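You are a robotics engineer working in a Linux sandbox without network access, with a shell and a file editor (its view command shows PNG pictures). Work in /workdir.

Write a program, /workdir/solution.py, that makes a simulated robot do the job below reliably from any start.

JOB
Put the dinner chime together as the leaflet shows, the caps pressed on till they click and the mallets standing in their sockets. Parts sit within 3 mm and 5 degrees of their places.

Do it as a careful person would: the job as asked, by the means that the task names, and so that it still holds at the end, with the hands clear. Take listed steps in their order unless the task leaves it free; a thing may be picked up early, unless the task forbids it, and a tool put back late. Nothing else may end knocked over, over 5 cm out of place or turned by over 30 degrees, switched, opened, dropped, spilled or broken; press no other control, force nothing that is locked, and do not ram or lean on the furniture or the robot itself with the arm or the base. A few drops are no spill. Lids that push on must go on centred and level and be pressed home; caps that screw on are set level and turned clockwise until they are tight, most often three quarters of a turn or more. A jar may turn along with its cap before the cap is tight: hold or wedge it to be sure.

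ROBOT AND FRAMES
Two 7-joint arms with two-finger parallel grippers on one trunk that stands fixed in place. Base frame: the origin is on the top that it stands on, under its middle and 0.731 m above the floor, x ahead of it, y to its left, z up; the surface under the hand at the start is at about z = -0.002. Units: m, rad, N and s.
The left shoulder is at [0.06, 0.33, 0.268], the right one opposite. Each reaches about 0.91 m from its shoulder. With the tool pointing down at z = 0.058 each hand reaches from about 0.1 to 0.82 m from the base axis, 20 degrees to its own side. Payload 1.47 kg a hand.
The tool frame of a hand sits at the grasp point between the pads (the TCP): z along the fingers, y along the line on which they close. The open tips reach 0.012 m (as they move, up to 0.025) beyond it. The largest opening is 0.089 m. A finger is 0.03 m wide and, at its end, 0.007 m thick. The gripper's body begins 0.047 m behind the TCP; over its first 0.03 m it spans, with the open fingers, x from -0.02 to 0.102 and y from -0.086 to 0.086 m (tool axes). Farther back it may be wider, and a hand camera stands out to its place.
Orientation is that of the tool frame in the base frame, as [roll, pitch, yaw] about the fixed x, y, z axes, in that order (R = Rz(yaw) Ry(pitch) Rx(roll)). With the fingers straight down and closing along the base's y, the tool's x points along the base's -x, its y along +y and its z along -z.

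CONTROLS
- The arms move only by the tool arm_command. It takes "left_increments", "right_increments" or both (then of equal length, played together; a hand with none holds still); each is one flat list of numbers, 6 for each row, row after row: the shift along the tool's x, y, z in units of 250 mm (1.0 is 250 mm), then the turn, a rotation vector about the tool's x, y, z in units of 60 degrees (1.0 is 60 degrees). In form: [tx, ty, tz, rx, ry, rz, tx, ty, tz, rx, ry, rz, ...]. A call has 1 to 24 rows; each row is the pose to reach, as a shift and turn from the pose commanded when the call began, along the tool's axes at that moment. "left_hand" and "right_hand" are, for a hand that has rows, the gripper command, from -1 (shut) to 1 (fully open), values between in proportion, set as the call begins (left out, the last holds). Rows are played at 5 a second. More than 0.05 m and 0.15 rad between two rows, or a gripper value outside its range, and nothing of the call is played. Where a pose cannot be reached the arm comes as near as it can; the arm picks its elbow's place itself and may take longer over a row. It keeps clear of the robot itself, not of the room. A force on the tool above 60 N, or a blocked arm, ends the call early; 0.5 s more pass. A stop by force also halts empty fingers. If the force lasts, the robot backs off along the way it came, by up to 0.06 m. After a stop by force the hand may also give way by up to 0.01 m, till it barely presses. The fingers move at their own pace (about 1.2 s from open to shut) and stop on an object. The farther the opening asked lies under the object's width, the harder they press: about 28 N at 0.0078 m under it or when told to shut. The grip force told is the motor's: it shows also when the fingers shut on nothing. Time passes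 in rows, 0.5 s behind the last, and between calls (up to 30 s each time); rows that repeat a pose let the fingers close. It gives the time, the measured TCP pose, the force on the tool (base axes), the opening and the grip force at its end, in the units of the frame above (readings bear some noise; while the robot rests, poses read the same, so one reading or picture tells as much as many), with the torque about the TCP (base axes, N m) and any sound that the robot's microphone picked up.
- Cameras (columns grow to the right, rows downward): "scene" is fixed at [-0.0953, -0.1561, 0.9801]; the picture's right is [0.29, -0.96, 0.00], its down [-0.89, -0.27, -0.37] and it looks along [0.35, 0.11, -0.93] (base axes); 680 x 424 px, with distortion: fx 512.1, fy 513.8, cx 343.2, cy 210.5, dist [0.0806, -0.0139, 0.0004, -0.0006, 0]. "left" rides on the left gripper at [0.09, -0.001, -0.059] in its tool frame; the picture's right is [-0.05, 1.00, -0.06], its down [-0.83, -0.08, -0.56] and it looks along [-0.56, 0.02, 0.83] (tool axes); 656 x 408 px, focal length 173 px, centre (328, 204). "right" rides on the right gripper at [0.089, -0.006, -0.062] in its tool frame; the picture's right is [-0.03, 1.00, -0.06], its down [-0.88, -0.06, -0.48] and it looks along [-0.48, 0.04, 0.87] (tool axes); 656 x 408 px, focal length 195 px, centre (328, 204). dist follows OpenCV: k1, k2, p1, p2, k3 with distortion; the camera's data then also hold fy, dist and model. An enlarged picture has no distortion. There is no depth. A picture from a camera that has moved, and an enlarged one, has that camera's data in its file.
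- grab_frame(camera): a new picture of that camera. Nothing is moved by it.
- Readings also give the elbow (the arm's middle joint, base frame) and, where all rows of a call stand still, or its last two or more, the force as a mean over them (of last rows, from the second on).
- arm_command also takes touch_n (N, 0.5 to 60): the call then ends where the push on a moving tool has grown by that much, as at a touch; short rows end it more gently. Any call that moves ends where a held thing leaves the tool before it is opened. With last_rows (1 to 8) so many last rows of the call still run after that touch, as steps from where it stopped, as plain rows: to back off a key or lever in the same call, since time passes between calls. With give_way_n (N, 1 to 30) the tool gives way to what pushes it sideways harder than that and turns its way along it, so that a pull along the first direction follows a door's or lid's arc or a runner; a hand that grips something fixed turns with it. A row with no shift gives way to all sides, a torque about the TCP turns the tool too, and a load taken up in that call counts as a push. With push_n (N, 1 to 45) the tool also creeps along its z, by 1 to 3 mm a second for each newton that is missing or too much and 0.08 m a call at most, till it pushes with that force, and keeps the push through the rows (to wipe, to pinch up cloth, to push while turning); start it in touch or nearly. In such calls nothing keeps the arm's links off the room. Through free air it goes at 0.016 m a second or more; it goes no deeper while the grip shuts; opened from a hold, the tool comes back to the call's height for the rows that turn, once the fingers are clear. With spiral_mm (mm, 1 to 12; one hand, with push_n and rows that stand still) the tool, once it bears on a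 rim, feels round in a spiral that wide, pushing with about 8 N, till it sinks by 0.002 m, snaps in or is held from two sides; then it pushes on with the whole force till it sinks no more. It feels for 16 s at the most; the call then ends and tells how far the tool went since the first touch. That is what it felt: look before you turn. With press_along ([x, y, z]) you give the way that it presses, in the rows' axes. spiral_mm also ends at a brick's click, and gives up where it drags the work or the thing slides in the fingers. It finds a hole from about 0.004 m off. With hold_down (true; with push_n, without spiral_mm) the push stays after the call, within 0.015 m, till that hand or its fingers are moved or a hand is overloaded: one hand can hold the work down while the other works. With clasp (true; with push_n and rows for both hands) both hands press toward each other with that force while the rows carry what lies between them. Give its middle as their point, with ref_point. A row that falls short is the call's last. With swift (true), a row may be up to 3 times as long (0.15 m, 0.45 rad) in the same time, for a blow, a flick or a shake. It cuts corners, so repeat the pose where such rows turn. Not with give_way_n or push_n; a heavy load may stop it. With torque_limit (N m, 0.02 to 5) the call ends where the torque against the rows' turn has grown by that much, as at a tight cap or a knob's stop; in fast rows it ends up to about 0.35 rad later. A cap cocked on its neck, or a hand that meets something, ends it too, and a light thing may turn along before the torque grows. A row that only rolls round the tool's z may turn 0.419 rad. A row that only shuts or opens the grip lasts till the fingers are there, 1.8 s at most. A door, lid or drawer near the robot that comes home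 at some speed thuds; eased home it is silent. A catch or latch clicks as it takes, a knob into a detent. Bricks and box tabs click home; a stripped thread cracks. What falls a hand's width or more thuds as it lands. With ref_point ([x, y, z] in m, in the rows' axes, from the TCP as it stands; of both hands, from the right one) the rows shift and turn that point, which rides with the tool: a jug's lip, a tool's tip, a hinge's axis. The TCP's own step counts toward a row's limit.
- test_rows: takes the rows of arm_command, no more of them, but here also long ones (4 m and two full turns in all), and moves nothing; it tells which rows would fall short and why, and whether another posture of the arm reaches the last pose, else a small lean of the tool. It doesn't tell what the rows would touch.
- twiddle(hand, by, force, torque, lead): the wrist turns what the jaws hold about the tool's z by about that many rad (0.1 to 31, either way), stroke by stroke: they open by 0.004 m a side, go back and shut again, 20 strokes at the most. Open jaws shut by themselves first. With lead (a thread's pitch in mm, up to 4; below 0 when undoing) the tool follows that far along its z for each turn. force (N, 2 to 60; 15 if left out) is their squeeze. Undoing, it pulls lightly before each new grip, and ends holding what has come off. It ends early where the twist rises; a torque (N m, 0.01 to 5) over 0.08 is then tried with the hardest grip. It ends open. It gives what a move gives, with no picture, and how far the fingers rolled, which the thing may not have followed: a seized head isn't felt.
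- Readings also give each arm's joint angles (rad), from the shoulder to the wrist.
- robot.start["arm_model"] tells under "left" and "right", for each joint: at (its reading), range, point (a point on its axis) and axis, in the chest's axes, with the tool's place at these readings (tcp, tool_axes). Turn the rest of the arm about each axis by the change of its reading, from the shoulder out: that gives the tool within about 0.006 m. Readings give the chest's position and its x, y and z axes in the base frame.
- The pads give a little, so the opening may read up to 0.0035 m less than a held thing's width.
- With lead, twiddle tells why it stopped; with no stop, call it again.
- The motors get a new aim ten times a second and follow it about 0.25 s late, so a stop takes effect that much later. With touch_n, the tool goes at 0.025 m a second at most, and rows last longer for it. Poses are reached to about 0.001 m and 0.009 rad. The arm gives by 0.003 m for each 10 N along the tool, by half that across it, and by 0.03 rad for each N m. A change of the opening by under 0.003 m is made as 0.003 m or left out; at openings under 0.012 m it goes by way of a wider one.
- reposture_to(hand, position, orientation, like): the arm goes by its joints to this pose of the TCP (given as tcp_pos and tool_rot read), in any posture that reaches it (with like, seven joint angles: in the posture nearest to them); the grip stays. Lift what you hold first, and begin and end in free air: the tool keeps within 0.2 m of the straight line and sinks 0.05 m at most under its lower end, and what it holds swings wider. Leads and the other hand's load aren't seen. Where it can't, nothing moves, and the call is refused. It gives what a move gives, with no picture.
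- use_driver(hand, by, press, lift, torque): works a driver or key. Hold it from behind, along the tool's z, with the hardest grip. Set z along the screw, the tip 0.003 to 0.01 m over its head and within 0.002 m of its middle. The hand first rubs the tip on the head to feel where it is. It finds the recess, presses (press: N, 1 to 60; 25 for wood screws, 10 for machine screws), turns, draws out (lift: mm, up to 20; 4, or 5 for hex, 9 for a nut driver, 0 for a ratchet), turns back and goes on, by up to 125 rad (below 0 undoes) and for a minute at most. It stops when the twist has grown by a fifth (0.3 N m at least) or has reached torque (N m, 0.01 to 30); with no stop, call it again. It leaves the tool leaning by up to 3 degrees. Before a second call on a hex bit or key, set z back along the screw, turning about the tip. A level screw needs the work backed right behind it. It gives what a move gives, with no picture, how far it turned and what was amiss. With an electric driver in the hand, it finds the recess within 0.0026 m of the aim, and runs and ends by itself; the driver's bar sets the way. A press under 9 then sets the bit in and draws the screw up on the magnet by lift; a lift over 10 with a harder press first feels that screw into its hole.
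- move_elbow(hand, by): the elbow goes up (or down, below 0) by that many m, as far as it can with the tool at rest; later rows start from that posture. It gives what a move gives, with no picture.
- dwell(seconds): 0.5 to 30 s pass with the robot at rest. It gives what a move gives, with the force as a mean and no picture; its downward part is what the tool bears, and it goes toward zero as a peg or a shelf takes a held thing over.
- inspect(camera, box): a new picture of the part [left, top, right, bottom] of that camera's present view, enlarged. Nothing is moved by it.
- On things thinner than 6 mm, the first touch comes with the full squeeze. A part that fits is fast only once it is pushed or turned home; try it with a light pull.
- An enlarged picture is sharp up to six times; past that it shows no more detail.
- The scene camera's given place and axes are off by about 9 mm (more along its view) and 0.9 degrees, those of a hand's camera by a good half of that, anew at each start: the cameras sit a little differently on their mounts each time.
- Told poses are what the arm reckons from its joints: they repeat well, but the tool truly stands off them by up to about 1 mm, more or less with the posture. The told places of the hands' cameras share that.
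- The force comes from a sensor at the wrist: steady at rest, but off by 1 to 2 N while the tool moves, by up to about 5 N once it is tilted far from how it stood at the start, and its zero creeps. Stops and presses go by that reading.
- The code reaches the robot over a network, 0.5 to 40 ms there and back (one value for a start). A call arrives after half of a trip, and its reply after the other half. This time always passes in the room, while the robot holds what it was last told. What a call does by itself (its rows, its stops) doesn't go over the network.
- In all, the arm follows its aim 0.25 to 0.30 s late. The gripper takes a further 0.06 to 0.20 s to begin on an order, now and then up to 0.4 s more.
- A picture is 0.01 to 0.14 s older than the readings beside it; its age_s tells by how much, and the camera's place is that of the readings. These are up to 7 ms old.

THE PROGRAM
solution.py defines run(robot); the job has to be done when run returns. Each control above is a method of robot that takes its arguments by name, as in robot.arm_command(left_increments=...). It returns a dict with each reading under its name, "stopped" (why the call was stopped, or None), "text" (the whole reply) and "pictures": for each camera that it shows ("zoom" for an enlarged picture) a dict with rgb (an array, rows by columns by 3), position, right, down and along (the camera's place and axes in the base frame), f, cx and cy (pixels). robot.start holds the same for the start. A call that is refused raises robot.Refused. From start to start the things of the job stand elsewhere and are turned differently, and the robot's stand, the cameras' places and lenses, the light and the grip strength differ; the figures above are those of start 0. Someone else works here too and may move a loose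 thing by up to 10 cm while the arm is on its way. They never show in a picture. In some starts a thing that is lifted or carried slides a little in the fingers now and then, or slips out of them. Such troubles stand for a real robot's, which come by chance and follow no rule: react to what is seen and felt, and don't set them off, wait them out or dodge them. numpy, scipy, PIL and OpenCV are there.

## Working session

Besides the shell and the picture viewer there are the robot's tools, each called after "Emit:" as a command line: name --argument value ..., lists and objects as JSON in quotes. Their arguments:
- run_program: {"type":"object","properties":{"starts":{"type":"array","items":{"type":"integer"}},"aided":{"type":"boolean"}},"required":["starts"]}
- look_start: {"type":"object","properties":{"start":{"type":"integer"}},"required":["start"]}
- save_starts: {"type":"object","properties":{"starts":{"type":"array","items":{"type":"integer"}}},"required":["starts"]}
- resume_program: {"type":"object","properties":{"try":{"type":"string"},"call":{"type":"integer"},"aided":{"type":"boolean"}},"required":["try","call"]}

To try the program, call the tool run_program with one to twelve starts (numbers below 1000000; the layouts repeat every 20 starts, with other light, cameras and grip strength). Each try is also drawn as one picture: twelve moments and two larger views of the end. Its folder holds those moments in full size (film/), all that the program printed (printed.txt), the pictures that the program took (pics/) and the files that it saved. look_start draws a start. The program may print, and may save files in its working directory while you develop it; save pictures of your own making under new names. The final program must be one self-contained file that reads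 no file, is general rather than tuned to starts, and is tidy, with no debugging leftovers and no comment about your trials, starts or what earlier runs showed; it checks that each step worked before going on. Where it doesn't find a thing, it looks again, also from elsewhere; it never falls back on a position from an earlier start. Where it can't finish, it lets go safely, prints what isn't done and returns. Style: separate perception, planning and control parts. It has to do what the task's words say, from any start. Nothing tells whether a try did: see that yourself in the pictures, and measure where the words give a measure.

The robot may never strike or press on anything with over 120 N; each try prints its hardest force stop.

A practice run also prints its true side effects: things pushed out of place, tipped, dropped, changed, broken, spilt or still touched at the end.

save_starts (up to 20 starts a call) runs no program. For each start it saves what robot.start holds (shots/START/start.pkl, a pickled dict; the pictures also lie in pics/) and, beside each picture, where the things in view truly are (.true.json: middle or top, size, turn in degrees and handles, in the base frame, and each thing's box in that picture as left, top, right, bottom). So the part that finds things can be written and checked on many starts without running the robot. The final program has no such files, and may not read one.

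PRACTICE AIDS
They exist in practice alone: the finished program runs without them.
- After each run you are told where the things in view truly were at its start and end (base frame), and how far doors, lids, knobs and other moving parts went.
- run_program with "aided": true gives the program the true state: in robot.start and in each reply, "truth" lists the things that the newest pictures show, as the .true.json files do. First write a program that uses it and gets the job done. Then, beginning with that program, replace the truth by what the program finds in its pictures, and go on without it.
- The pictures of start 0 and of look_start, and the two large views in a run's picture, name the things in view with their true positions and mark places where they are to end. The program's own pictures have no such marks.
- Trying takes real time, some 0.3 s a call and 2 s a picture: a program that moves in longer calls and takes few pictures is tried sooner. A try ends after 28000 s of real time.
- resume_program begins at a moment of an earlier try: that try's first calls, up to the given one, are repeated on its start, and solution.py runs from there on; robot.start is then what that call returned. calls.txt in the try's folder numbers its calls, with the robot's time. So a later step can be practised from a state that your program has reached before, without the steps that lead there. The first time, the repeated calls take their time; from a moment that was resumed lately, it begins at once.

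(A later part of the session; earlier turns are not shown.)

```bash
cd /workdir/dev && cat src/40_control.py | head -520
```

```text
# =============================================================================
# Control: one arm
# =============================================================================

class Setback(Exception):
    """A step has not worked out; another go at it may."""


class Slip(Setback):
    """A part has left the fingers."""


class Cramp(Setback):
    """An arm cannot go on in the posture that it has come into."""


class Arm:
    """Moves one arm, keeps its readings and takes its camera's pictures."""

    def __init__(self, robot, side):
        self.robot, self.side = robot, side
        self.outward = 1 if side == 'left' else -1
        self.clicked = self.cramped = False
        self.load = self.pinch = None
        self.take(robot.start)
        self.aim = self.tool
        self.camera = Camera(robot.start['pictures'][side], self.tool)
        chest = Pose(np.array(robot.start['chest position']), np.transpose(robot.start['chest axes']))
        self.linkage = Linkage(robot.start['arm_model'][side], chest)
        self.rest = Pose(self.linkage.shoulder + (0.26, 0.07 * self.outward, 0.04),
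                         pointing(70 * DEG * self.outward))

    def take(self, reply):
        def reading(name):
            return np.array(reply[f'{self.side}_{name}'], float)

        self.tool = Pose(reading('tcp_pos'), Rotation.from_euler('xyz', reading('tool_rot')).as_matrix())
        self.width, self.joints = float(reading('width')), reading('joint angles')
        self.force, self.elbow = reading('contact_force'), reading('elbow')
        self.clicked |= any(sound in str(reply.get('heard')) for sound in ('snap', 'click'))

    def rows(self, poses):
        """These poses as the rows of a call."""
        rows = [np.zeros(6)]
        for pose in map(self.aim.seeing, poses):
            spin = turn_of(pose.R)
            spin = min((spin, spin - 2 * np.pi * unit(spin)), key=lambda s: distance(s, rows[-1][3:] * 60 * DEG))
            rows.append(np.r_[pose.p / 0.25, spin / (60 * DEG)])
        return {f'{self.side}_increments': np.ravel(rows[1:]).tolist()}

    def reaches(self, poses):
        some = [poses[k] for k in np.unique(np.linspace(0, len(poses) - 1, 24).round().astype(int))]
        try:
            return 'every row is in reach' in self.robot.test_rows(**self.rows(some))['text']
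        except self.robot.Refused:
            return False

    def play(self, poses, **options):
        """Plays the rows that lead through these poses and comes to rest; False if it is stopped."""
        steps = [step for a, b in zip([self.aim] + poses, poses) for step in between(a, b, 0.04, 0.14)]
        steps += steps[-1:] * 2
        for k in range(0, len(steps), 20):
            reply = self.robot.arm_command(**self.rows(steps[k:k + 20]), **options)
            self.take(reply)
            if reply['stopped']:
                self.aim = self.tool
                return False
            if 'out of reach' in reply['text']:
                self.aim, self.cramped = self.tool, True
                raise Cramp(f'the {self.side} arm did not get to its pose')
            self.aim = steps[k:k + 20][-1]
        return True

    def move(self, *poses):
        """Goes through free air, and keeps what it takes to be commanded in step with the readings."""
        for _ in range(3):
            arrived = self.play(list(poses))
            self.check_load()
            if not arrived:
                raise Setback(f'the {self.side} arm was stopped on its way')
            shift, spin = self.tool.p - self.aim.p, turn_of(self.tool.R @ self.aim.R.T)
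            if np.linalg.norm(shift) < 2 * MM and np.linalg.norm(spin) < 0.015:
                self.aim = Pose(self.aim.p + 0.3 * shift, turn(0.3 * spin) @ self.aim.R)
                return
            self.aim, poses = self.tool, poses[-1:]
        raise Setback(f'the {self.side} arm does not hold its pose')

    def feel(self, shift, force, pace=2 * MM):
        """Goes straight on by `shift`, `pace` a row, or till it meets this force; True if it met it."""
        start, way = self.aim, unit(shift)
        met = not self.play(between(start, start.shifted(shift), pace, 1), touch_n=force)
        if met:
            self.aim = start.shifted(way * ((self.tool.p - start.p) @ way))
        return met

    def open_to(self, opening):
        if abs(opening - self.width) > 1 * MM:
            self.play([self.aim], **{f'{self.side}_hand': float(2 * opening / MAX_OPENING - 1)})

    def holds(self, part):
        return abs(self.width - part.girth + 1 * MM) < 3 * MM

    def check_load(self):
        if self.load and not self.holds(self.load):
            self.load = None
            raise Slip('it has slipped out of the fingers')

    def look(self, points=None, margin=0.0):
        """A new view; one enlarged to these points and a margin round them, if any are given."""
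        if points is None:
            picture = self.robot.grab_frame(camera=self.side)['pictures'][self.side]
        else:
            points = np.concatenate([np.reshape(points, (-1, 3)) + margin * way for way in (*compass(4), UP, -UP)])
            box = self.camera.window(self.tool, points)
            picture = self.robot.inspect(camera=self.side, box=box)['pictures']['zoom']
        return View(picture, self.camera, self.tool, self.width)

    def skin(self):
        """Points all over the hand and its load, in the tool frame."""
        return np.concatenate([*hand_skin(self.width), self.load.skin[::7] if self.load else NO_POINTS])

    def route_to(self, goal, room):
        return route(self.linkage, self.aim, self.joints, goal, room, self.skin())

    def choose(self, ways, costs, room):
        """The index of the cheapest of some short ways that is in reach, with the route to its start."""
        for index in np.argsort(costs)[:30]:
            if costs[index] < 250:
                way_there = self.route_to(ways[index][0], room)
                if self.reaches(way_there + ways[index][1:]):
                    return index, way_there
        self.cramped = not self.resting
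        raise (Cramp if self.cramped else Setback)(f'the {self.side} arm finds no pose in reach')

    def raise_elbow(self):
        """Brings the elbow back up if it has sagged toward what may stand beside the bench."""
        if self.elbow[2] < self.linkage.shoulder[2] + 0.18 and abs(self.joints[2]) > 0.5:
            self.take(self.robot.move_elbow(hand=self.side, by=0.2))

    @property
    def resting(self):
        return distance(self.aim.p, self.rest.p) < 0.01

    @property
    def twisted(self):
        """Whether the arm has wound itself up toward the end of its range."""
        return self.cramped or abs(self.joints[2]) > 2

    def retire(self, room):
        """Goes to rest; by the joints from as high as it gets, where the straight way is out of reach."""
        way = self.route_to(self.rest, room)
        with suppress(Cramp):
            self.move(*way[:None if self.reaches(way) else 1])
        if self.twisted or not self.resting:
            self.unwind()
        self.raise_elbow()

    def unwind(self):
        """Takes up the resting pose with the elbow up and the wrist within its range."""
        position = [float(x) for x in self.rest.p]
        orientation = Rotation.from_matrix(self.rest.R).as_euler('xyz').tolist()
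        like = self.linkage.postures([self.rest])[0][0].tolist()
        self.take(self.robot.reposture_to(hand=self.side, position=position, orientation=orientation, like=like))
        self.aim, self.cramped = self.tool, False


# =============================================================================
# Control: looking about
# =============================================================================

# Views of the box for calibration: the arguments of vantage, with headings to the arm's own side.
CALIBRATION_VIEWS = ((0.28, 15, 10, 14, -30), (0.28, 15, 10, 14, 30), (0.25, 50, -20, 12, 0), (0.21, 85, 30, 28, 0),
                     (0.26, 110, -5, 38, 0), (0.20, 140, 8, 16, 0), (0.28, 175, 5, 14, -30), (0.28, 175, 5, 14, 30))
# Stations for surveying an arm's side: the place looked at (x, y to that side) and the heading.
MIDDLE_STATIONS = ((0.22, 0.0, 10), (0.30, -0.10, 70), (0.38, 0.0, 170))
SIDE_STATIONS = ((0.30, 0.17, 140), (0.35, 0.33, 95), (0.24, 0.29, 55))
END_STATIONS = ((0.30, 0.40, 5), (0.37, 0.30, -20))
# The middles of the patches in which a missing part is sought, from the left to the right.
SEARCH_PLACES = np.array([(x, y, 0) for y in (0.36, 0.12, -0.12, -0.36) for x in (0.36, 0.2)])


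class Scout:
    """Takes the cameras where they are needed, and keeps the bench up to date."""

    def __init__(self, arms, bench):
        self.arms, self.bench = arms, bench
        self.wide_views = []
        self.fruitless_headings = []
        self.searches = 0

    def call(self, arm):
        """Gets this arm, or none, ready for work, and sends the others to rest."""
        for other in self.arms:
            if other is not arm and not other.resting:
                other.retire(self.bench.room())
        if arm and arm.twisted:
            arm.retire(self.bench.room())
        return arm

    def arm_at(self, point):
        return self.call(min(self.arms, key=lambda arm: distance(arm.linkage.shoulder, point)))

    def tour(self, arm, poses):
        """Takes the arm to each of these poses that is in its reach, and yields there."""
        self.call(arm)
        room = self.bench.room()
        for pose in poses:
            way = arm.route_to(pose, room)
            if arm.reaches(way):
                arm.move(*way)
                yield pose

    def stations(self, arm, stations):
        return self.tour(arm, [vantage(arm.camera, np.array([x, y * arm.outward, 0]), 0.33,
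                                       heading * arm.outward, 16, 20) for x, y, heading in stations])

    def views_of(self, arm, points, margin, reach):
        """Three enlarged views of these points from above, a hand's breadth apart."""
        room, middle = self.bench.room(), (points.min(0) + points.max(0)) / 2
        ways, costs = [], []
        for heading, tilt, more in product(range(0, 360, 20), (14, 0, -20), (0, 0.06)):
            pose = vantage(arm.camera, middle, reach + more, heading, tilt, 12)
            corners = np.array([(0, 0.3, 0), (-0.35, 0, 0), (0, -0.3, 0)]) @ turn(UP * heading * DEG).T
            ways.append([pose.shifted(corner * (reach + more)) for corner in corners])
            tried = sum(abs(wrapped(heading * DEG - other)) < 30 * DEG for other in self.fruitless_headings[-2:])
            costs.append((14 - tilt) / 8 + 40 * more + 3 * tried)
        for poses in zip(*ways):
            costs = costs + room.crowding(poses, arm.width) + arm.linkage.strain(poses, arm.joints) / 2
        index, way_there = arm.choose(ways, costs, room)
        arm.move(*way_there)
        arm.raise_elbow()
        views = [arm.look(points, margin)]
        for pose in ways[index][1:]:
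            arm.move(pose)
            views.append(arm.look(points, margin))
        return views

    def get_bearings(self):
        """Calibrates the cameras on the box, and finds the parts and what stands round them."""
        self.wide_views = []
        for arm in self.arms:
            arm.camera.balance(arm.look())
        self.seek_box()
        self.calibrate()
        for arm in reversed(self.arms):
            self.survey(arm)
        for view in self.wide_views:
            view.refresh()
        self.bench.clutter = things = clutter(self.wide_views, self.bench.table, self.bench.box)
        top_edge = things[things[:, 2] > self.bench.table + 0.25]
        for arm in self.arms if len(top_edge) else ():
            arm.linkage.wall = top_edge[:, 0].mean() + 0.05

    def seek_box(self):
        """Finds the box roughly, wherever it stands."""
        for arm in sorted(self.arms, key=lambda arm: not arm.load):
            for _ in self.stations(arm, MIDDLE_STATIONS):
                box = find_box(arm.look(), self.bench.box, self.bench.covered)
                if box:
                    self.bench.box = box
                    return
        raise Setback('the box is not to be seen')

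    def calibrate(self):
        """Fits the errors of both cameras, and the box's size and height, to views from all round."""
        box, views = self.bench.box, []
        for arm in self.arms:
            poses = [vantage(arm.camera, box.p, reach, heading * arm.outward, *angles)
                     for reach, heading, *angles in CALIBRATION_VIEWS]
            for pose in self.tour(arm, poses):
                views.append(arm.look(box.skin[::50], 0.012))
                if pose in poses[:2]:
                    self.wide_views.append(arm.look())
        box = calibrated([arm.camera for arm in self.arms], views)
        if box is None:
            raise Setback('the views of the box do not agree')
        self.bench.box = box

    def survey(self, arm):
        """Looks over an arm's side of the bench."""
        (near, _), (far, side) = WORK_AREA
        views = []
        for _ in self.stations(arm, SIDE_STATIONS):
            below = (arm.tool.outer(arm.camera.mount.p) * (1, 1, 0) + (0.3, 0.28 * arm.outward, 0)) / 2
            views.append(arm.look(below + 0.25 * compass(8)))
            self.wide_views.append(arm.look())
        self.wide_views += [arm.look() for _ in self.stations(arm, END_STATIONS)]
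        if len(views) < 2:
            raise Setback(f'the {arm.side} arm cannot look over its side')
        area = np.column_stack([(near, far), sorted((-0.12 * arm.outward, side * arm.outward))])
        self.take_in(views, area, self.bench.table + 0.02)

    def take_in(self, views, area, z, wanted=None):
        """Notes the loose parts and the woodwork that the views show in an area, about at the height z."""
        def in_sight(points):
            inside = ((points[:, :2] > area[0]) & (points[:, :2] < area[1])).all(1)
            return inside & (sum(view.shows(points) for view in views) >= 2)

        def loose(kind, views, fallen=False):
            parts = find_parts(kind, views, bench.box, z, area, 30 if kind == wanted == 'cap' else 14, fallen)
            return [part for part in parts if bench.may_be_loose(part)]

        bench, seated, found = self.bench, self.bench.seated, []
        for kind in ('mallet', 'cap', *BAR_LENGTH):
            if any(seat.kind == kind and seat not in bench.filled for seat in SEATS):
                parts = loose(kind, views)
                if kind == wanted == 'cap' and all(part.match < 0.9 for part in parts):
                    parts = distinct(parts + loose(kind, [view.without(seated) for view in views], fallen=True))
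                elif kind == wanted != 'mallet' and not parts:
                    again = [measured(part, views) for part in bench.loose_of(kind) if part.on_edge]
                    parts = [part for part in again if part.match > 0.85] or loose(kind, views, fallen=True)
                if kind == 'mallet' and parts and not wanted:
                    bench.box = replace(bench.box, tall=parts[0].tall)
                found += parts
        bench.loose = found + [part for part in bench.loose if not in_sight(part.mark + 0.02 * compass(4)).all()
                               and all(distance(part.mark, other.mark) > 0.012 for other in found)]
        bench.woodwork = np.concatenate([bench.woodwork[~in_sight(bench.woodwork)],
                                         tray_woodwork(views, area, bench.box, bench.loose + seated)])

    def look_at(self, points, margin, reach, wanted):
        """Takes in all that lies round these points; gives the arm that has looked."""
        arm = self.arm_at(points.mean(0))
        area = np.array([points.min(0) - margin, points.max(0) + margin])[:, :2]
        self.take_in(self.views_of(arm, points, margin, reach), area, points[:, 2].mean(), wanted)
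        return arm

    def look_round(self, place, wanted):
        """Takes in the patch of the bench under this place, or the nearest one that a camera gets over."""
        place = np.clip(place[:2], SEARCH_PLACES.min(0)[:2] - 0.03, SEARCH_PLACES.max(0)[:2] + 0.04)
        self.look_at(np.append(place, self.bench.table + 0.025) + 0.19 * compass(8), 0, 0.31, wanted)

    def follow_fall(self, arm, seat):
        """Looks where a part has fallen that was on its way to this seat.

        A mallet may even stand in it. Whatever else lies by the box may be in the way, and is due next.
        """
        def by_box():
            return [part for part in bench.loose_of(seat.kind) if over_box(bench.box, part.skin.mean(0), -25)]

        bench, place = self.bench, arm.tool.p
        if seat in MALLET_SEATS and distance(place[:2], bench.box.at(seat.place)[:2]) < 0.05:
            bench.filled.append(seat)
            self.audit(arm)
        if seat not in bench.filled:
            self.look_round(place, seat.kind)
            if over_box(bench.box, place, -25) and not by_box():
                self.look_at(bench.box.skin[::50], 0.03, 0.26, seat.kind)
            bench.loose = [replace(part, due=part in by_box()) for part in bench.loose]

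    def examine(self, rough):
        """Measures a part from close by; None if it is no longer about where it was seen."""
        known = list(self.bench.loose)
        try:
            arm = self.look_at(rough.skin[::20], 0.03, 0.2, rough.kind)
        finally:
            self.bench.loose = [part for part in self.bench.loose if part is not rough]
        for part in self.bench.loose:
            if part.kind == rough.kind and part not in known and distance(part.mark, rough.mark) < 0.015:
                return part
        self.fruitless_headings.append(bearing(-arm.aim.R[:, 0]))
        return None

    def locate(self, kind):
        """A loose part of this kind, freshly measured. If none is where it was seen, it is sought ever farther."""
        unsearched, refuted = list(SEARCH_PLACES + 0.03 * compass(5)[2 * self.searches % 5] * (self.searches > 0)), []
        while len(refuted) < 8:
            known = [part for part in self.bench.loose_of(kind)
                     if all(distance(part.mark, place) > 0.01 for place in refuted)]
            if known:
                rough = max(known, key=lambda part: (part.due, part.match))
                if part := self.examine(rough):
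                    return part
                refuted.append(rough.mark)
                self.look_round(rough.mark, kind)
            elif unsearched:
                self.look_round(unsearched.pop(0 if kind in BAR_LENGTH else -1), kind)
            else:
                break
        self.searches += 1
        raise Setback('it is not to be found')

    def track_box(self, views, close_views=(), hidden_by=()):
        """Updates the box's place from these views; False if it isn't about where it was."""
        bench = self.bench
        hidden_by = [*hidden_by, *(seat.part(bench.box) for seat in bench.filled if seat not in BAR_SEATS)]
        box = tracked(bench.box, bench.covered,
                      *([view.without(hidden_by) for view in some] for some in (views, close_views)))
        bench.box = box or bench.box
        return box is not None

    def view_box(self, arm):
        """Views of the box from above, which also tell anew where it stands."""
        bench = self.bench
        for _ in range(3):
            points = np.concatenate([part.skin[::50] for part in (bench.box, *bench.seated)])
            views = self.views_of(self.call(arm), points, 0.015, 0.26)
            if self.track_box(views):
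                return views
            self.seek_box()
        raise Setback('the box is not to be seen clearly')

    def audit(self, arm):
        """Looks whether the parts are in their seats, strikes off those that are not, and notes leaning mallets."""
        bench = self.bench
        views = self.view_box(arm)
        parts = {seat: seat.part(bench.box) for seat in bench.filled}
        bench.leaning = {}
        for seat, part in parts.items():
            others = [parts[other] for other in parts if other is not seat and other not in BAR_SEATS]
            seen = as_seated(part, [view.without(others) for view in views])
            if seen is None:
                bench.filled.remove(seat)
            elif seat in MALLET_SEATS and seen.R[2, 2] < np.cos(1.4 * DEG):
                bench.leaning[seat] = bearing(seen.R[:, 2])


# =============================================================================
# Control: the job
# =============================================================================

class Assembly:
    """Takes the parts to their seats in the leaflet's order."""

    def __init__(self, robot):
        self.troubles = (Setback, robot.Refused, ValueError, cv2.error)
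        self.arms = [Arm(robot, side) for side in ('left', 'right')]
        self.bench = Bench([(0, 0)] + [arm.linkage.shoulder[:2] for arm in self.arms])
        self.scout = Scout(self.arms, self.bench)
        self.clicked = []
        self.tried, self.nudged, self.misses = [], [], 0
        self.taken_from = None

    def undone(self):
        filled = self.bench.filled
        return ([f'{seat.name} is not in its place' for seat in SEATS if seat not in filled]
                + [f'{seat.name} has not clicked' for seat in CAP_SEATS if seat in filled and seat not in self.clicked]
                + [f'{seat.name} leans a little in its socket' for seat in self.bench.leaning])

    def work(self):
        for arm in sorted(self.arms, key=lambda arm: -arm.aim.p[1] * arm.outward):
            arm.unwind()
        self.persist('getting the bearings', 3, self.scout.get_bearings)
        left, right = self.arms
        for seats, arm in ((BAR_SEATS, left), (CAP_SEATS, right), (MALLET_SEATS, right)):
            for _ in range(4):
                for seat in seats:
                    self.persist(f'fitting {seat.name}', 8, self.fit_part, seat)
                    if seat in CAP_SEATS and seat not in self.clicked:
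                        self.persist(f'pressing {seat.name}', 3, self.press, arm, seat)
                    if seat in self.bench.leaning:
                        self.persist(f'straightening {seat.name}', 3, self.straighten, arm, seat)
                self.persist('checking the chime', 3, self.scout.audit, arm)
                if all(seat in self.bench.filled and seat not in self.bench.leaning for seat in seats):
                    break

    def persist(self, what, goes, step, *arguments):
        """Has so many goes at a step, and frees the hands after each that fails."""
        for _ in range(goes):
            try:
                return step(*arguments)
            except self.troubles as trouble:
                print(f'While {what}: {trouble}.')
                self.free_hands()
        raise Setback(f'{what} has failed {goes} times')

    def free_hands(self):
        """Puts what a hand still holds back where it was taken, else on a clear spot, else down where it is."""
        for arm, way_out in product(self.arms, (self.put_back, self.park, self.park, self.set_down)):
            with suppress(*self.troubles):
                if arm.load:
                    way_out(arm)

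    def fit_part(self, seat):
        """Finds a part, gets it free and the right way up, and puts it into its seat."""
        arm = self.arms[0]
        for _ in range(16):
            if seat in self.bench.filled:
                return
            try:
                if not any(arm.load for arm in self.arms):
                    part = self.scout.locate(seat.kind)
                    arm = self.scout.arm_at(part.mark)
                    if not self.pick(arm, part, seatings(seat, self.bench.box) * int(right_way_up(part))):
                        self.nudge(arm, part)
                    continue
                arm = self.scout.call(next(arm for arm in self.arms if arm.load))
                if right_way_up(self.taken_from):
                    self.insert(arm, seat)
                else:
                    self.park(arm)
            except (Slip, Cramp) as trouble:
                print(f'While fitting {seat.name}: {trouble}.')
                if isinstance(trouble, Slip):
                    self.scout.follow_fall(arm, seat)
        raise Setback('it does not get into its seat')

    def pick(self, arm, part, goals):
        """Takes a part with a grip that also serves to put it down in one of the poses `goals`.

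        False, with nothing moved, if the fingers have no room for that.
        """
        room, options = self.bench.room(taking=part), grips(part)
        tight = tightness(options, room, self.tried)
        if tight.min() > (160, 70, 10, -1)[self.misses]:
            self.misses = 0
            return False
        costs = grip_costs(options, tight, part, goals, room, arm.linkage, arm.joints)
        index, way = arm.choose([[grip.tool.shifted(UP * 0.04), grip.tool] for grip in options], costs, room)
        grip = options[index]
        arm.open_to(grip.opening)
        self.tried, self.misses = self.tried + [grip.tool], self.misses + 1
        self.come_down(arm, way)
        if not still_there(part, arm.look(part.skin[::20], 0.015), self.bench.parts):
            raise Setback('it is no longer where it was seen')
        self.close_on(arm, part, grip)
        self.tried, self.nudged, self.misses, self.taken_from = [], [], 0, part
        self.bench.loose.remove(part)
        arm.play([arm.aim.shifted(UP * rise * MM) for rise in (4, 12, 25)])
        arm.check_load()
        return True
```

```bash
cd /workdir/dev && sed -n 520,730p src/40_control.py; cat src/90_debug.py
```

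```text
        return True

    def close_on(self, arm, part, grip):
        """Feels its way straight into a grip and shuts the fingers; backs out if that fails."""
        start = arm.aim
        arm.feel(grip.tool.p - start.p, 4)
        if (grip.tool.p - arm.tool.p) @ unit(grip.tool.p - start.p) < 2 * MM:
            arm.open_to(0)
            if arm.holds(part):
                arm.load = settled_in_grip(part, grip.point, arm.tool)
                arm.pinch = arm.tool.inner(grip.point) * (1, 0, 1)
                return
            arm.open_to(grip.opening)
        arm.move(start)
        raise Setback('the fingers did not get round it')

    def nudge(self, arm, part):
        """Shifts a part with the shut fingers, to where they have room to grip it."""
        room = self.bench.room(taking=part)
        options, costs = nudges(part, self.bench.box, room, self.nudged)
        if not options:
            raise Setback('it is hemmed in')
        costs = costs + arm.linkage.strain([nudge.tool for nudge in options], arm.joints)
        ways = [[nudge.tool.shifted(UP * 0.025), nudge.tool, nudge.tool.shifted(nudge.shift)] for nudge in options]
        arm.open_to(0)
        index, way = arm.choose(ways, costs, self.bench.room())
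        nudge = options[index]
        self.nudged.append(nudge)
        self.come_down(arm, way)
        touched = arm.feel(-UP * (0.03 if nudge.pressing else 0.025), 3)
        if touched:
            arm.play([arm.aim.shifted(UP * (-2 if nudge.pressing else 2) * MM)])
        start = arm.aim
        arm.feel(nudge.shift, 7 if nudge.pressing else 3)
        self.bench.loose[self.bench.loose.index(part)] = replace(part.shifted(arm.aim.p - start.p), due=True)
        arm.play([arm.aim.shifted(UP * 0.025)])

    def come_down(self, arm, way):
        """Follows a route, and feels its way down the end of it, where unseen things might stand."""
        goal = way[-1]
        safe = min(way[-2].p[2], self.bench.table + 0.13)
        if safe < goal.p[2] + 5 * MM:
            arm.move(*way)
            return
        above = goal.shifted(UP * (safe - goal.p[2]))
        arm.move(*way[:-1], above)
        if arm.feel(goal.p - arm.aim.p, 5, 4 * MM):
            arm.move(above)
            raise Setback('the hand met something on its way down')

    def carry_over(self, arm, seat):
        """Carries the load to a little above its seat."""
        box, room = self.bench.box, self.bench.room()
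        poses = [tool_for(arm.load, goal) for goal in seatings(seat, box)]
        costs = room.crowding(poses, release_opening(arm.load)) + arm.linkage.strain(poses, arm.joints)
        height = seat.entry * MM * box.tall + 0.014
        ways = [[pose.shifted(UP * height), pose, *retreat(pose, arm.load)] for pose in poses]
        costs = costs + arm.linkage.strain([way[-1] for way in ways], arm.joints) / 2
        self.come_down(arm, arm.choose(ways, costs, room)[1])

    def measure_load(self, arm, view):
        """Tells anew from this view how the load sits in the fingers, and gives it in the base frame."""
        held = held_part(arm.tool.carrying(arm.load), view, arm.tool.outer(arm.pinch))
        if held.match < 0.35:
            raise Setback('it is not to be made out in the fingers')
        arm.load = arm.tool.seeing(held)
        return held

    def line_up(self, arm, seat):
        """Looks at the load and the box till the one hangs over its seat on the other.

        Gives the tool pose in which the load would be home.
        """
        swivels = 0
        for _ in range(5):
            expected, box = arm.tool.carrying(arm.load), self.bench.box
            entry = seat.entry * MM * box.tall
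            close = arm.look(np.vstack([expected.skin[::20], box.at(seat.place)]), 0.012)
            held = self.measure_load(arm, close)
            swivels += held.R[:, 2] @ expected.R[:, 2] < np.cos(6 * DEG)
            if swivels > 1:
                self.set_down(arm)
                raise Setback('it keeps turning in the fingers')
            if not self.scout.track_box([arm.look(box.skin[::50], 0.01)], [close], [held]):
                self.scout.view_box(arm)
                self.carry_over(arm, seat)
                continue
            home = tool_for(arm.load, nearest_seating(seat, self.bench.box, held))
            above = home.shifted(UP * (entry + 0.014))
            if distance(above.outer(arm.load.skin[::20]), held.skin[::20]).max() < 3 * MM:
                return home
            arm.move(above)
        raise Setback('it does not line up with its seat')

    def insert(self, arm, seat):
        """Lowers the load into its seat. Where it lands on the pin or rim instead, it tries just beside."""
        self.carry_over(arm, seat)
        arm.clicked = False
        for along, across in ((0, 0), (0, 0), (1.5, 0), (-1.5, 0), (0, 1.5), (0, -1.5), (3, 0), (-3, 0)):
            home = self.line_up(arm, seat)
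            above, entry = arm.aim, seat.entry * MM * self.bench.box.tall
            sideways = unit(home.R[:, 1] * (1, 1, 0))
            home = home.shifted((across * sideways + along * np.cross(UP, sideways)) * MM)
            arm.move(home.shifted(UP * (entry + 4 * MM)))
            for force in (5, 8):
                met = arm.feel(UP * (home.p[2] - (seat.slack + 2) * MM - arm.aim.p[2]), force)
                arm.check_load()
                if met and abs(arm.tool.p[2] - home.p[2]) < seat.slack * MM:
                    self.bench.filled.append(seat)
                    self.clicked = [other for other in self.clicked if other is not seat] + [seat] * arm.clicked
                    self.let_go(arm, release_opening(arm.load))
                    return
            if met and seat in MALLET_SEATS:
                eye, pinched = arm.tool.outer([arm.camera.mount.p, arm.pinch])
                rim = self.bench.box.at(seat.place)[2] + entry
                arm.load = arm.tool.seeing(landed(arm.tool.carrying(arm.load), eye, pinched, rim))
            arm.move(above)
        self.free_hands()
        self.scout.view_box(arm)
        raise Setback('it does not go down')

    def let_go(self, arm, opening):
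        part, arm.load = arm.load, None
        arm.open_to(opening)
        arm.move(*retreat(arm.aim, part))

    def set_down(self, arm, depth=0.3):
        """Lowers the load till it touches, and leaves it there as a loose part."""
        arm.feel(-UP * min(depth, arm.aim.p[2] - self.bench.table), 4)
        self.bench.loose.append(arm.tool.carrying(replace(arm.load, due=True)))
        self.let_go(arm, arm.load.girth + 0.008)

    def put_down(self, arm, poses, costs):
        """Leaves the load as a loose part, in the best of these tool poses."""
        self.scout.call(arm)
        room = self.bench.room()
        costs = costs + room.crowding(poses, release_opening(arm.load)) + arm.linkage.strain(poses, arm.joints)
        self.come_down(arm, arm.choose([[pose.shifted(UP * 0.025), pose] for pose in poses], costs, room)[1])
        self.set_down(arm, 0.04)

    def put_back(self, arm):
        self.put_down(arm, *returning_poses(arm.load, self.taken_from, self.bench.room()))

    def park(self, arm):
        self.put_down(arm, *parking_poses(arm.load, self.taken_from, self.bench.room(), arm.linkage.shoulder))

    def reach_over(self, arm, seat, poses, costs, opening, height):
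        """Brings the hand to a height over the best of these tool poses, which go with a seat if the box has moved."""
        self.scout.call(arm)
        room, place = self.bench.room(), self.bench.box.at(seat.place)
        costs = costs + room.crowding(poses, opening) + arm.linkage.strain(poses, arm.joints)
        _, way = arm.choose([[pose.shifted(UP * height), pose] for pose in poses], costs, room)
        arm.move(*way)
        arm.open_to(opening)
        if not self.scout.track_box([arm.look(self.bench.box.skin[::50], 0.01)]):
            self.scout.view_box(arm)
            raise Setback('the box is no longer where it was seen')
        arm.move(way[-1].shifted(self.bench.box.at(seat.place) - place))

    def press(self, arm, seat):
        """Presses a cap with the shut fingers, harder and harder till it clicks."""
        top = seat.part(self.bench.box).at((0, 0, CAP[-1][0])) + UP * (finger_reach(0) + 2 * MM)
        self.reach_over(arm, seat, [Pose(top, pointing(heading * DEG)) for heading in range(0, 360, 15)], 0, 0, 0.014)
        above, unloaded, arm.clicked = arm.aim, arm.force, False
        if arm.feel(-UP * 0.02, 4):
            touching = arm.aim
            for _ in range(16):
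                push = arm.force - unloaded
                if arm.clicked or push[2] > 50:
                    break
                if not arm.play([arm.aim.shifted(push * (0.2, 0.2, 0) * MM - UP * 2 * MM)]):
                    break
            arm.play(between(arm.aim, touching, 5 * MM, 1))
        arm.move(above)
        if not arm.clicked:
            self.scout.audit(arm)
            raise Setback('it did not click')
        self.clicked.append(seat)

    def straighten(self, arm, seat):
        """Stands up a mallet that leans in the play of its socket, by a brief grip on its head."""
        mallet = seat.part(self.bench.box)
        head = 2 * max(radius for _, radius in HEAD) * mallet.wide * MM
        self.reach_over(arm, seat, *straddling_poses(mallet, self.bench.leaning[seat]), head + 0.028, 0.04)
        above = arm.aim
        blocked = arm.feel(-UP * 0.04, 4)
        if not blocked:
            for play in (-3, 2, 28):
                arm.open_to(head + play * MM)
                arm.play([arm.aim] * 3)
        arm.move(above)
        if blocked:
            raise Setback('the fingers did not get round its head')


def run(robot):
    job = Assembly(robot)
    try:
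        job.work()
    except job.troubles as trouble:
        print(f'Stopping: {trouble}.')
    try:
        job.free_hands()
        job.scout.call(None)
    except job.troubles as trouble:
        print(f'While clearing the hands away: {trouble}.')
    undone = job.undone()
    print('Not done: ' + '; '.join(undone) + '.' if undone else 'The chime is put together.')


# ---- development layer (never part of the final file) ----
import sys, pickle, time, traceback, builtins
np.set_printoptions(suppress=True, linewidth=200, precision=1)
_LOG = open('log.txt', 'w'); _VIEWS = []; _STATE = dict(truth=None, clock=0, calls=0)
def _log(*a):
    builtins.print(f"{_STATE['clock']:6.1f} c{_STATE['calls']} v{len(_VIEWS)-1}", *a, file=_LOG, flush=True)
def print(*a):
    builtins.print(*a); _log('PRINT', *a)
    if isinstance(sys.exc_info()[1], (ValueError, cv2.error)): _log('PRINT', traceback.format_exc())
class _Robot:
    def __init__(s, r): s.r = r; s.start = r.start; s.Refused = r.Refused
    def __getattr__(s, n):
        def call(**k):
            _STATE['calls'] += 1
            try: r = getattr(s.r, n)(**k)
            except s.r.Refused as e:
                _log('REFUSED', n, e); raise
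            _STATE['clock'] = r.get('clock', _STATE['clock'])
            if r.get('truth') and n in ('inspect', 'grab_frame'): _STATE['truth'] = r['truth']
            if n == 'test_rows' and 'every row' not in r['text']: _log('  short:', r['text'][:160].replace('\n', ' '))
            odd = {x: r[x] for x in r if x == 'heard' or 'reach' in x and n not in ('test_rows', 'move_elbow')}
            if r['stopped'] and 'as much as was asked' not in r['stopped'] or odd: _log('  reply', r['stopped'], odd)
            return r
        return call
def _err(p):
    if p is None: return 'None'
    s = f'{p.kind} m{p.match:.2f} at{p.p*1000}'
    name = {'box': 'chime box', 'cap': 'bar cap', 'mallet': 'chime mallet'}.get(p.kind, p.kind + ' spot tone bar')
    T = [t for t in _STATE['truth'] or [] if t['name'] == name]
    tilt = np.degrees(np.arccos(np.clip(p.R[2, 2], -1, 1)))
    if not T: return s + f' tilt{tilt:.1f}'
    c = p.at((0, 0, {'box': -9.5, 'cap': 0, 'mallet': 80}.get(p.kind, -4)))
    t = min(T, key=lambda t: distance(c, t['centre']))
    s += f" err{(c - t['centre'])*1000} tilt{tilt:.1f}/{t.get('tilt')}"
    if p.kind not in ('cap', 'mallet'): s += f" dyaw{(np.degrees(bearing(p.R[:, 0])) - t['yaw'] + 45) % 90 - 45:.1f}"
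    if p.kind == 'mallet': s += f" tall{p.tall:.3f}/{t['size'][2]/.16:.3f}"
    return s
def _wrap(owner, name, after):
    g = owner if isinstance(owner, dict) else None
    f = g[name] if g else getattr(owner, name)
    def w(*a, **k):
        r = f(*a, **k)
        try: after(r, *a, **k)
        except Exception as e: _log('debug error', name, repr(e))
        return r
    g.__setitem__(name, w) if g else setattr(owner, name, w)
def _pose(p):
    lean = swing(-UP, p.R[:, 2])
    return f'{p.p*1000} h{np.degrees(bearing(-lean.T @ p.R[:, 0])):.0f} tilt{np.degrees(np.arcsin(p.R[2, 0])):.0f} roll{np.degrees(np.arcsin(p.R[2, 1])):.0f}'
def _keep(v, arm, *a, **k):
    _VIEWS.append(dict(side=arm.side, rgb=cv2.imencode('.png', v.rgb)[1], told=(v.told.p, v.told.R), f=v.f, centre=v.centre, tool=(v.tool.p, v.tool.R),
                       width=v.width, truth=_STATE['truth'], load=arm.load and vars(arm.load), pinch=getattr(arm, 'pinch', None), joints=arm.joints, call=_STATE['calls'], loose=[vars(p) for p in _JOB[0].bench.loose],
                       box=_JOB[0].bench.box and vars(_JOB[0].bench.box), filled=[s.name for s in _JOB[0].bench.filled]))
_JOB = []
_wrap(Assembly, '__init__', lambda r, s, *a: _JOB.append(s))
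_wrap(Arm, 'look', _keep)
_wrap(Arm, 'choose', lambda r, s, ways, costs, room: _log(' choose', s.side, f'cost{costs[r[0]]:.1f} rank{int((costs < costs[r[0]]).sum())}', _pose(ways[r[0]][-1]), f'top{r[1][0].p[2]*1000:.0f} q{s.joints}'))
_wrap(Arm, 'feel', lambda r, s, shift, *a: _log('  feel', r, f'of{shift[2]*1000:.1f} z{s.tool.p[2]*1000:.1f} w{s.width*1000:.1f} F{s.force}'))
_wrap(Scout, 'calibrate', lambda r, s: _log('cal', _err(s.bench.box), f'wide{s.bench.box.wide:.4f}', [a.camera.error * 1000 for a in s.arms]))
_wrap(Scout, 'seek_box', lambda r, s: _log('seek', _err(s.bench.box)))
_wrap(Scout, 'survey', lambda r, s, arm, *a: [_log('survey', arm.side, _err(p)) for p in s.bench.loose if p.p[1] * arm.outward > -0.12])
_wrap(Scout, 'examine', lambda r, *a: _log('examine', _err(r)))
_wrap(Scout, 'track_box', lambda r, s, *a: _log(' track', r, _err(s.bench.box)))
_wrap(globals(), 'held_part', lambda r, p, v, *a: _log(' held', _err(r), 'moved', (r.p - p.p) @ v.tool.R * 1000, turn_of(r.R @ p.R.T) @ v.tool.R / DEG, f'w{v.width*1000:.1f}/{p.girth*1000:.1f}'))
_wrap(globals(), 'fit', lambda r, *a, **k: _STATE.__setitem__('fit', r))
_wrap(globals(), 'as_seated', lambda r, p, *a: _log(' sits', r is not None, _err(_STATE['fit']), 'off', (_STATE['fit'].p - p.p) * 1000))
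_wrap(Assembly, 'pick', lambda r, *a: _log(' picked', r))
_wrap(globals(), 'still_there', lambda r, *a: _log(' hover', r, _err(_STATE['fit'])))
_wrap(globals(), 'tightness', lambda r, *a: _log(f' tight {r.min():.1f}'))
_wrap(Assembly, 'straighten', lambda r, *a: _log('STRAIGHTENED'))
_wrap(Assembly, 'nudge', lambda r, *a: _log('NUDGED'))
_wrap(Assembly, 'set_down', lambda r, *a: _log('SET DOWN'))
_wrap(Scout, 'look_round', lambda r, s, place, kind: _log('ROUND', place * 1000, [_err(p) for p in s.bench.loose if p.kind == kind]))
_wrap(Arm, 'unwind', lambda r, s: _STATE['calls'] > 5 and _log('UNWOUND', s.side))
_wrap(Assembly, 'insert', lambda r, s, arm, seat: _log('SEATED', seat.name))
_wrap(Arm, 'play', lambda r, s, *a, **k: np.linalg.norm(s.force) > 9 and _log('   force', s.force, s.tool.p * 1000))
_run = run
def run(robot):
    t0 = time.process_time()
    try: _run(_Robot(robot))
    except Exception as e: _log(traceback.format_exc()); print('CRASH', repr(e))
    job = _JOB[0]
    print(f"clock {_STATE['clock']:.0f} calls {_STATE['calls']} views {len(_VIEWS)} cpu {time.process_time()-t0:.0f}")
    pickle.dump(dict(views=_VIEWS, cams={a.side: dict(mount=(a.camera.told_mount.p, a.camera.told_mount.R), f=a.camera.f, error=a.camera.error, white=a.camera.white) for a in job.arms},
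                     clutter=job.bench.clutter.astype(np.float32), wood=job.bench.woodwork.astype(np.float32)), open('dump.pkl', 'wb'))
```

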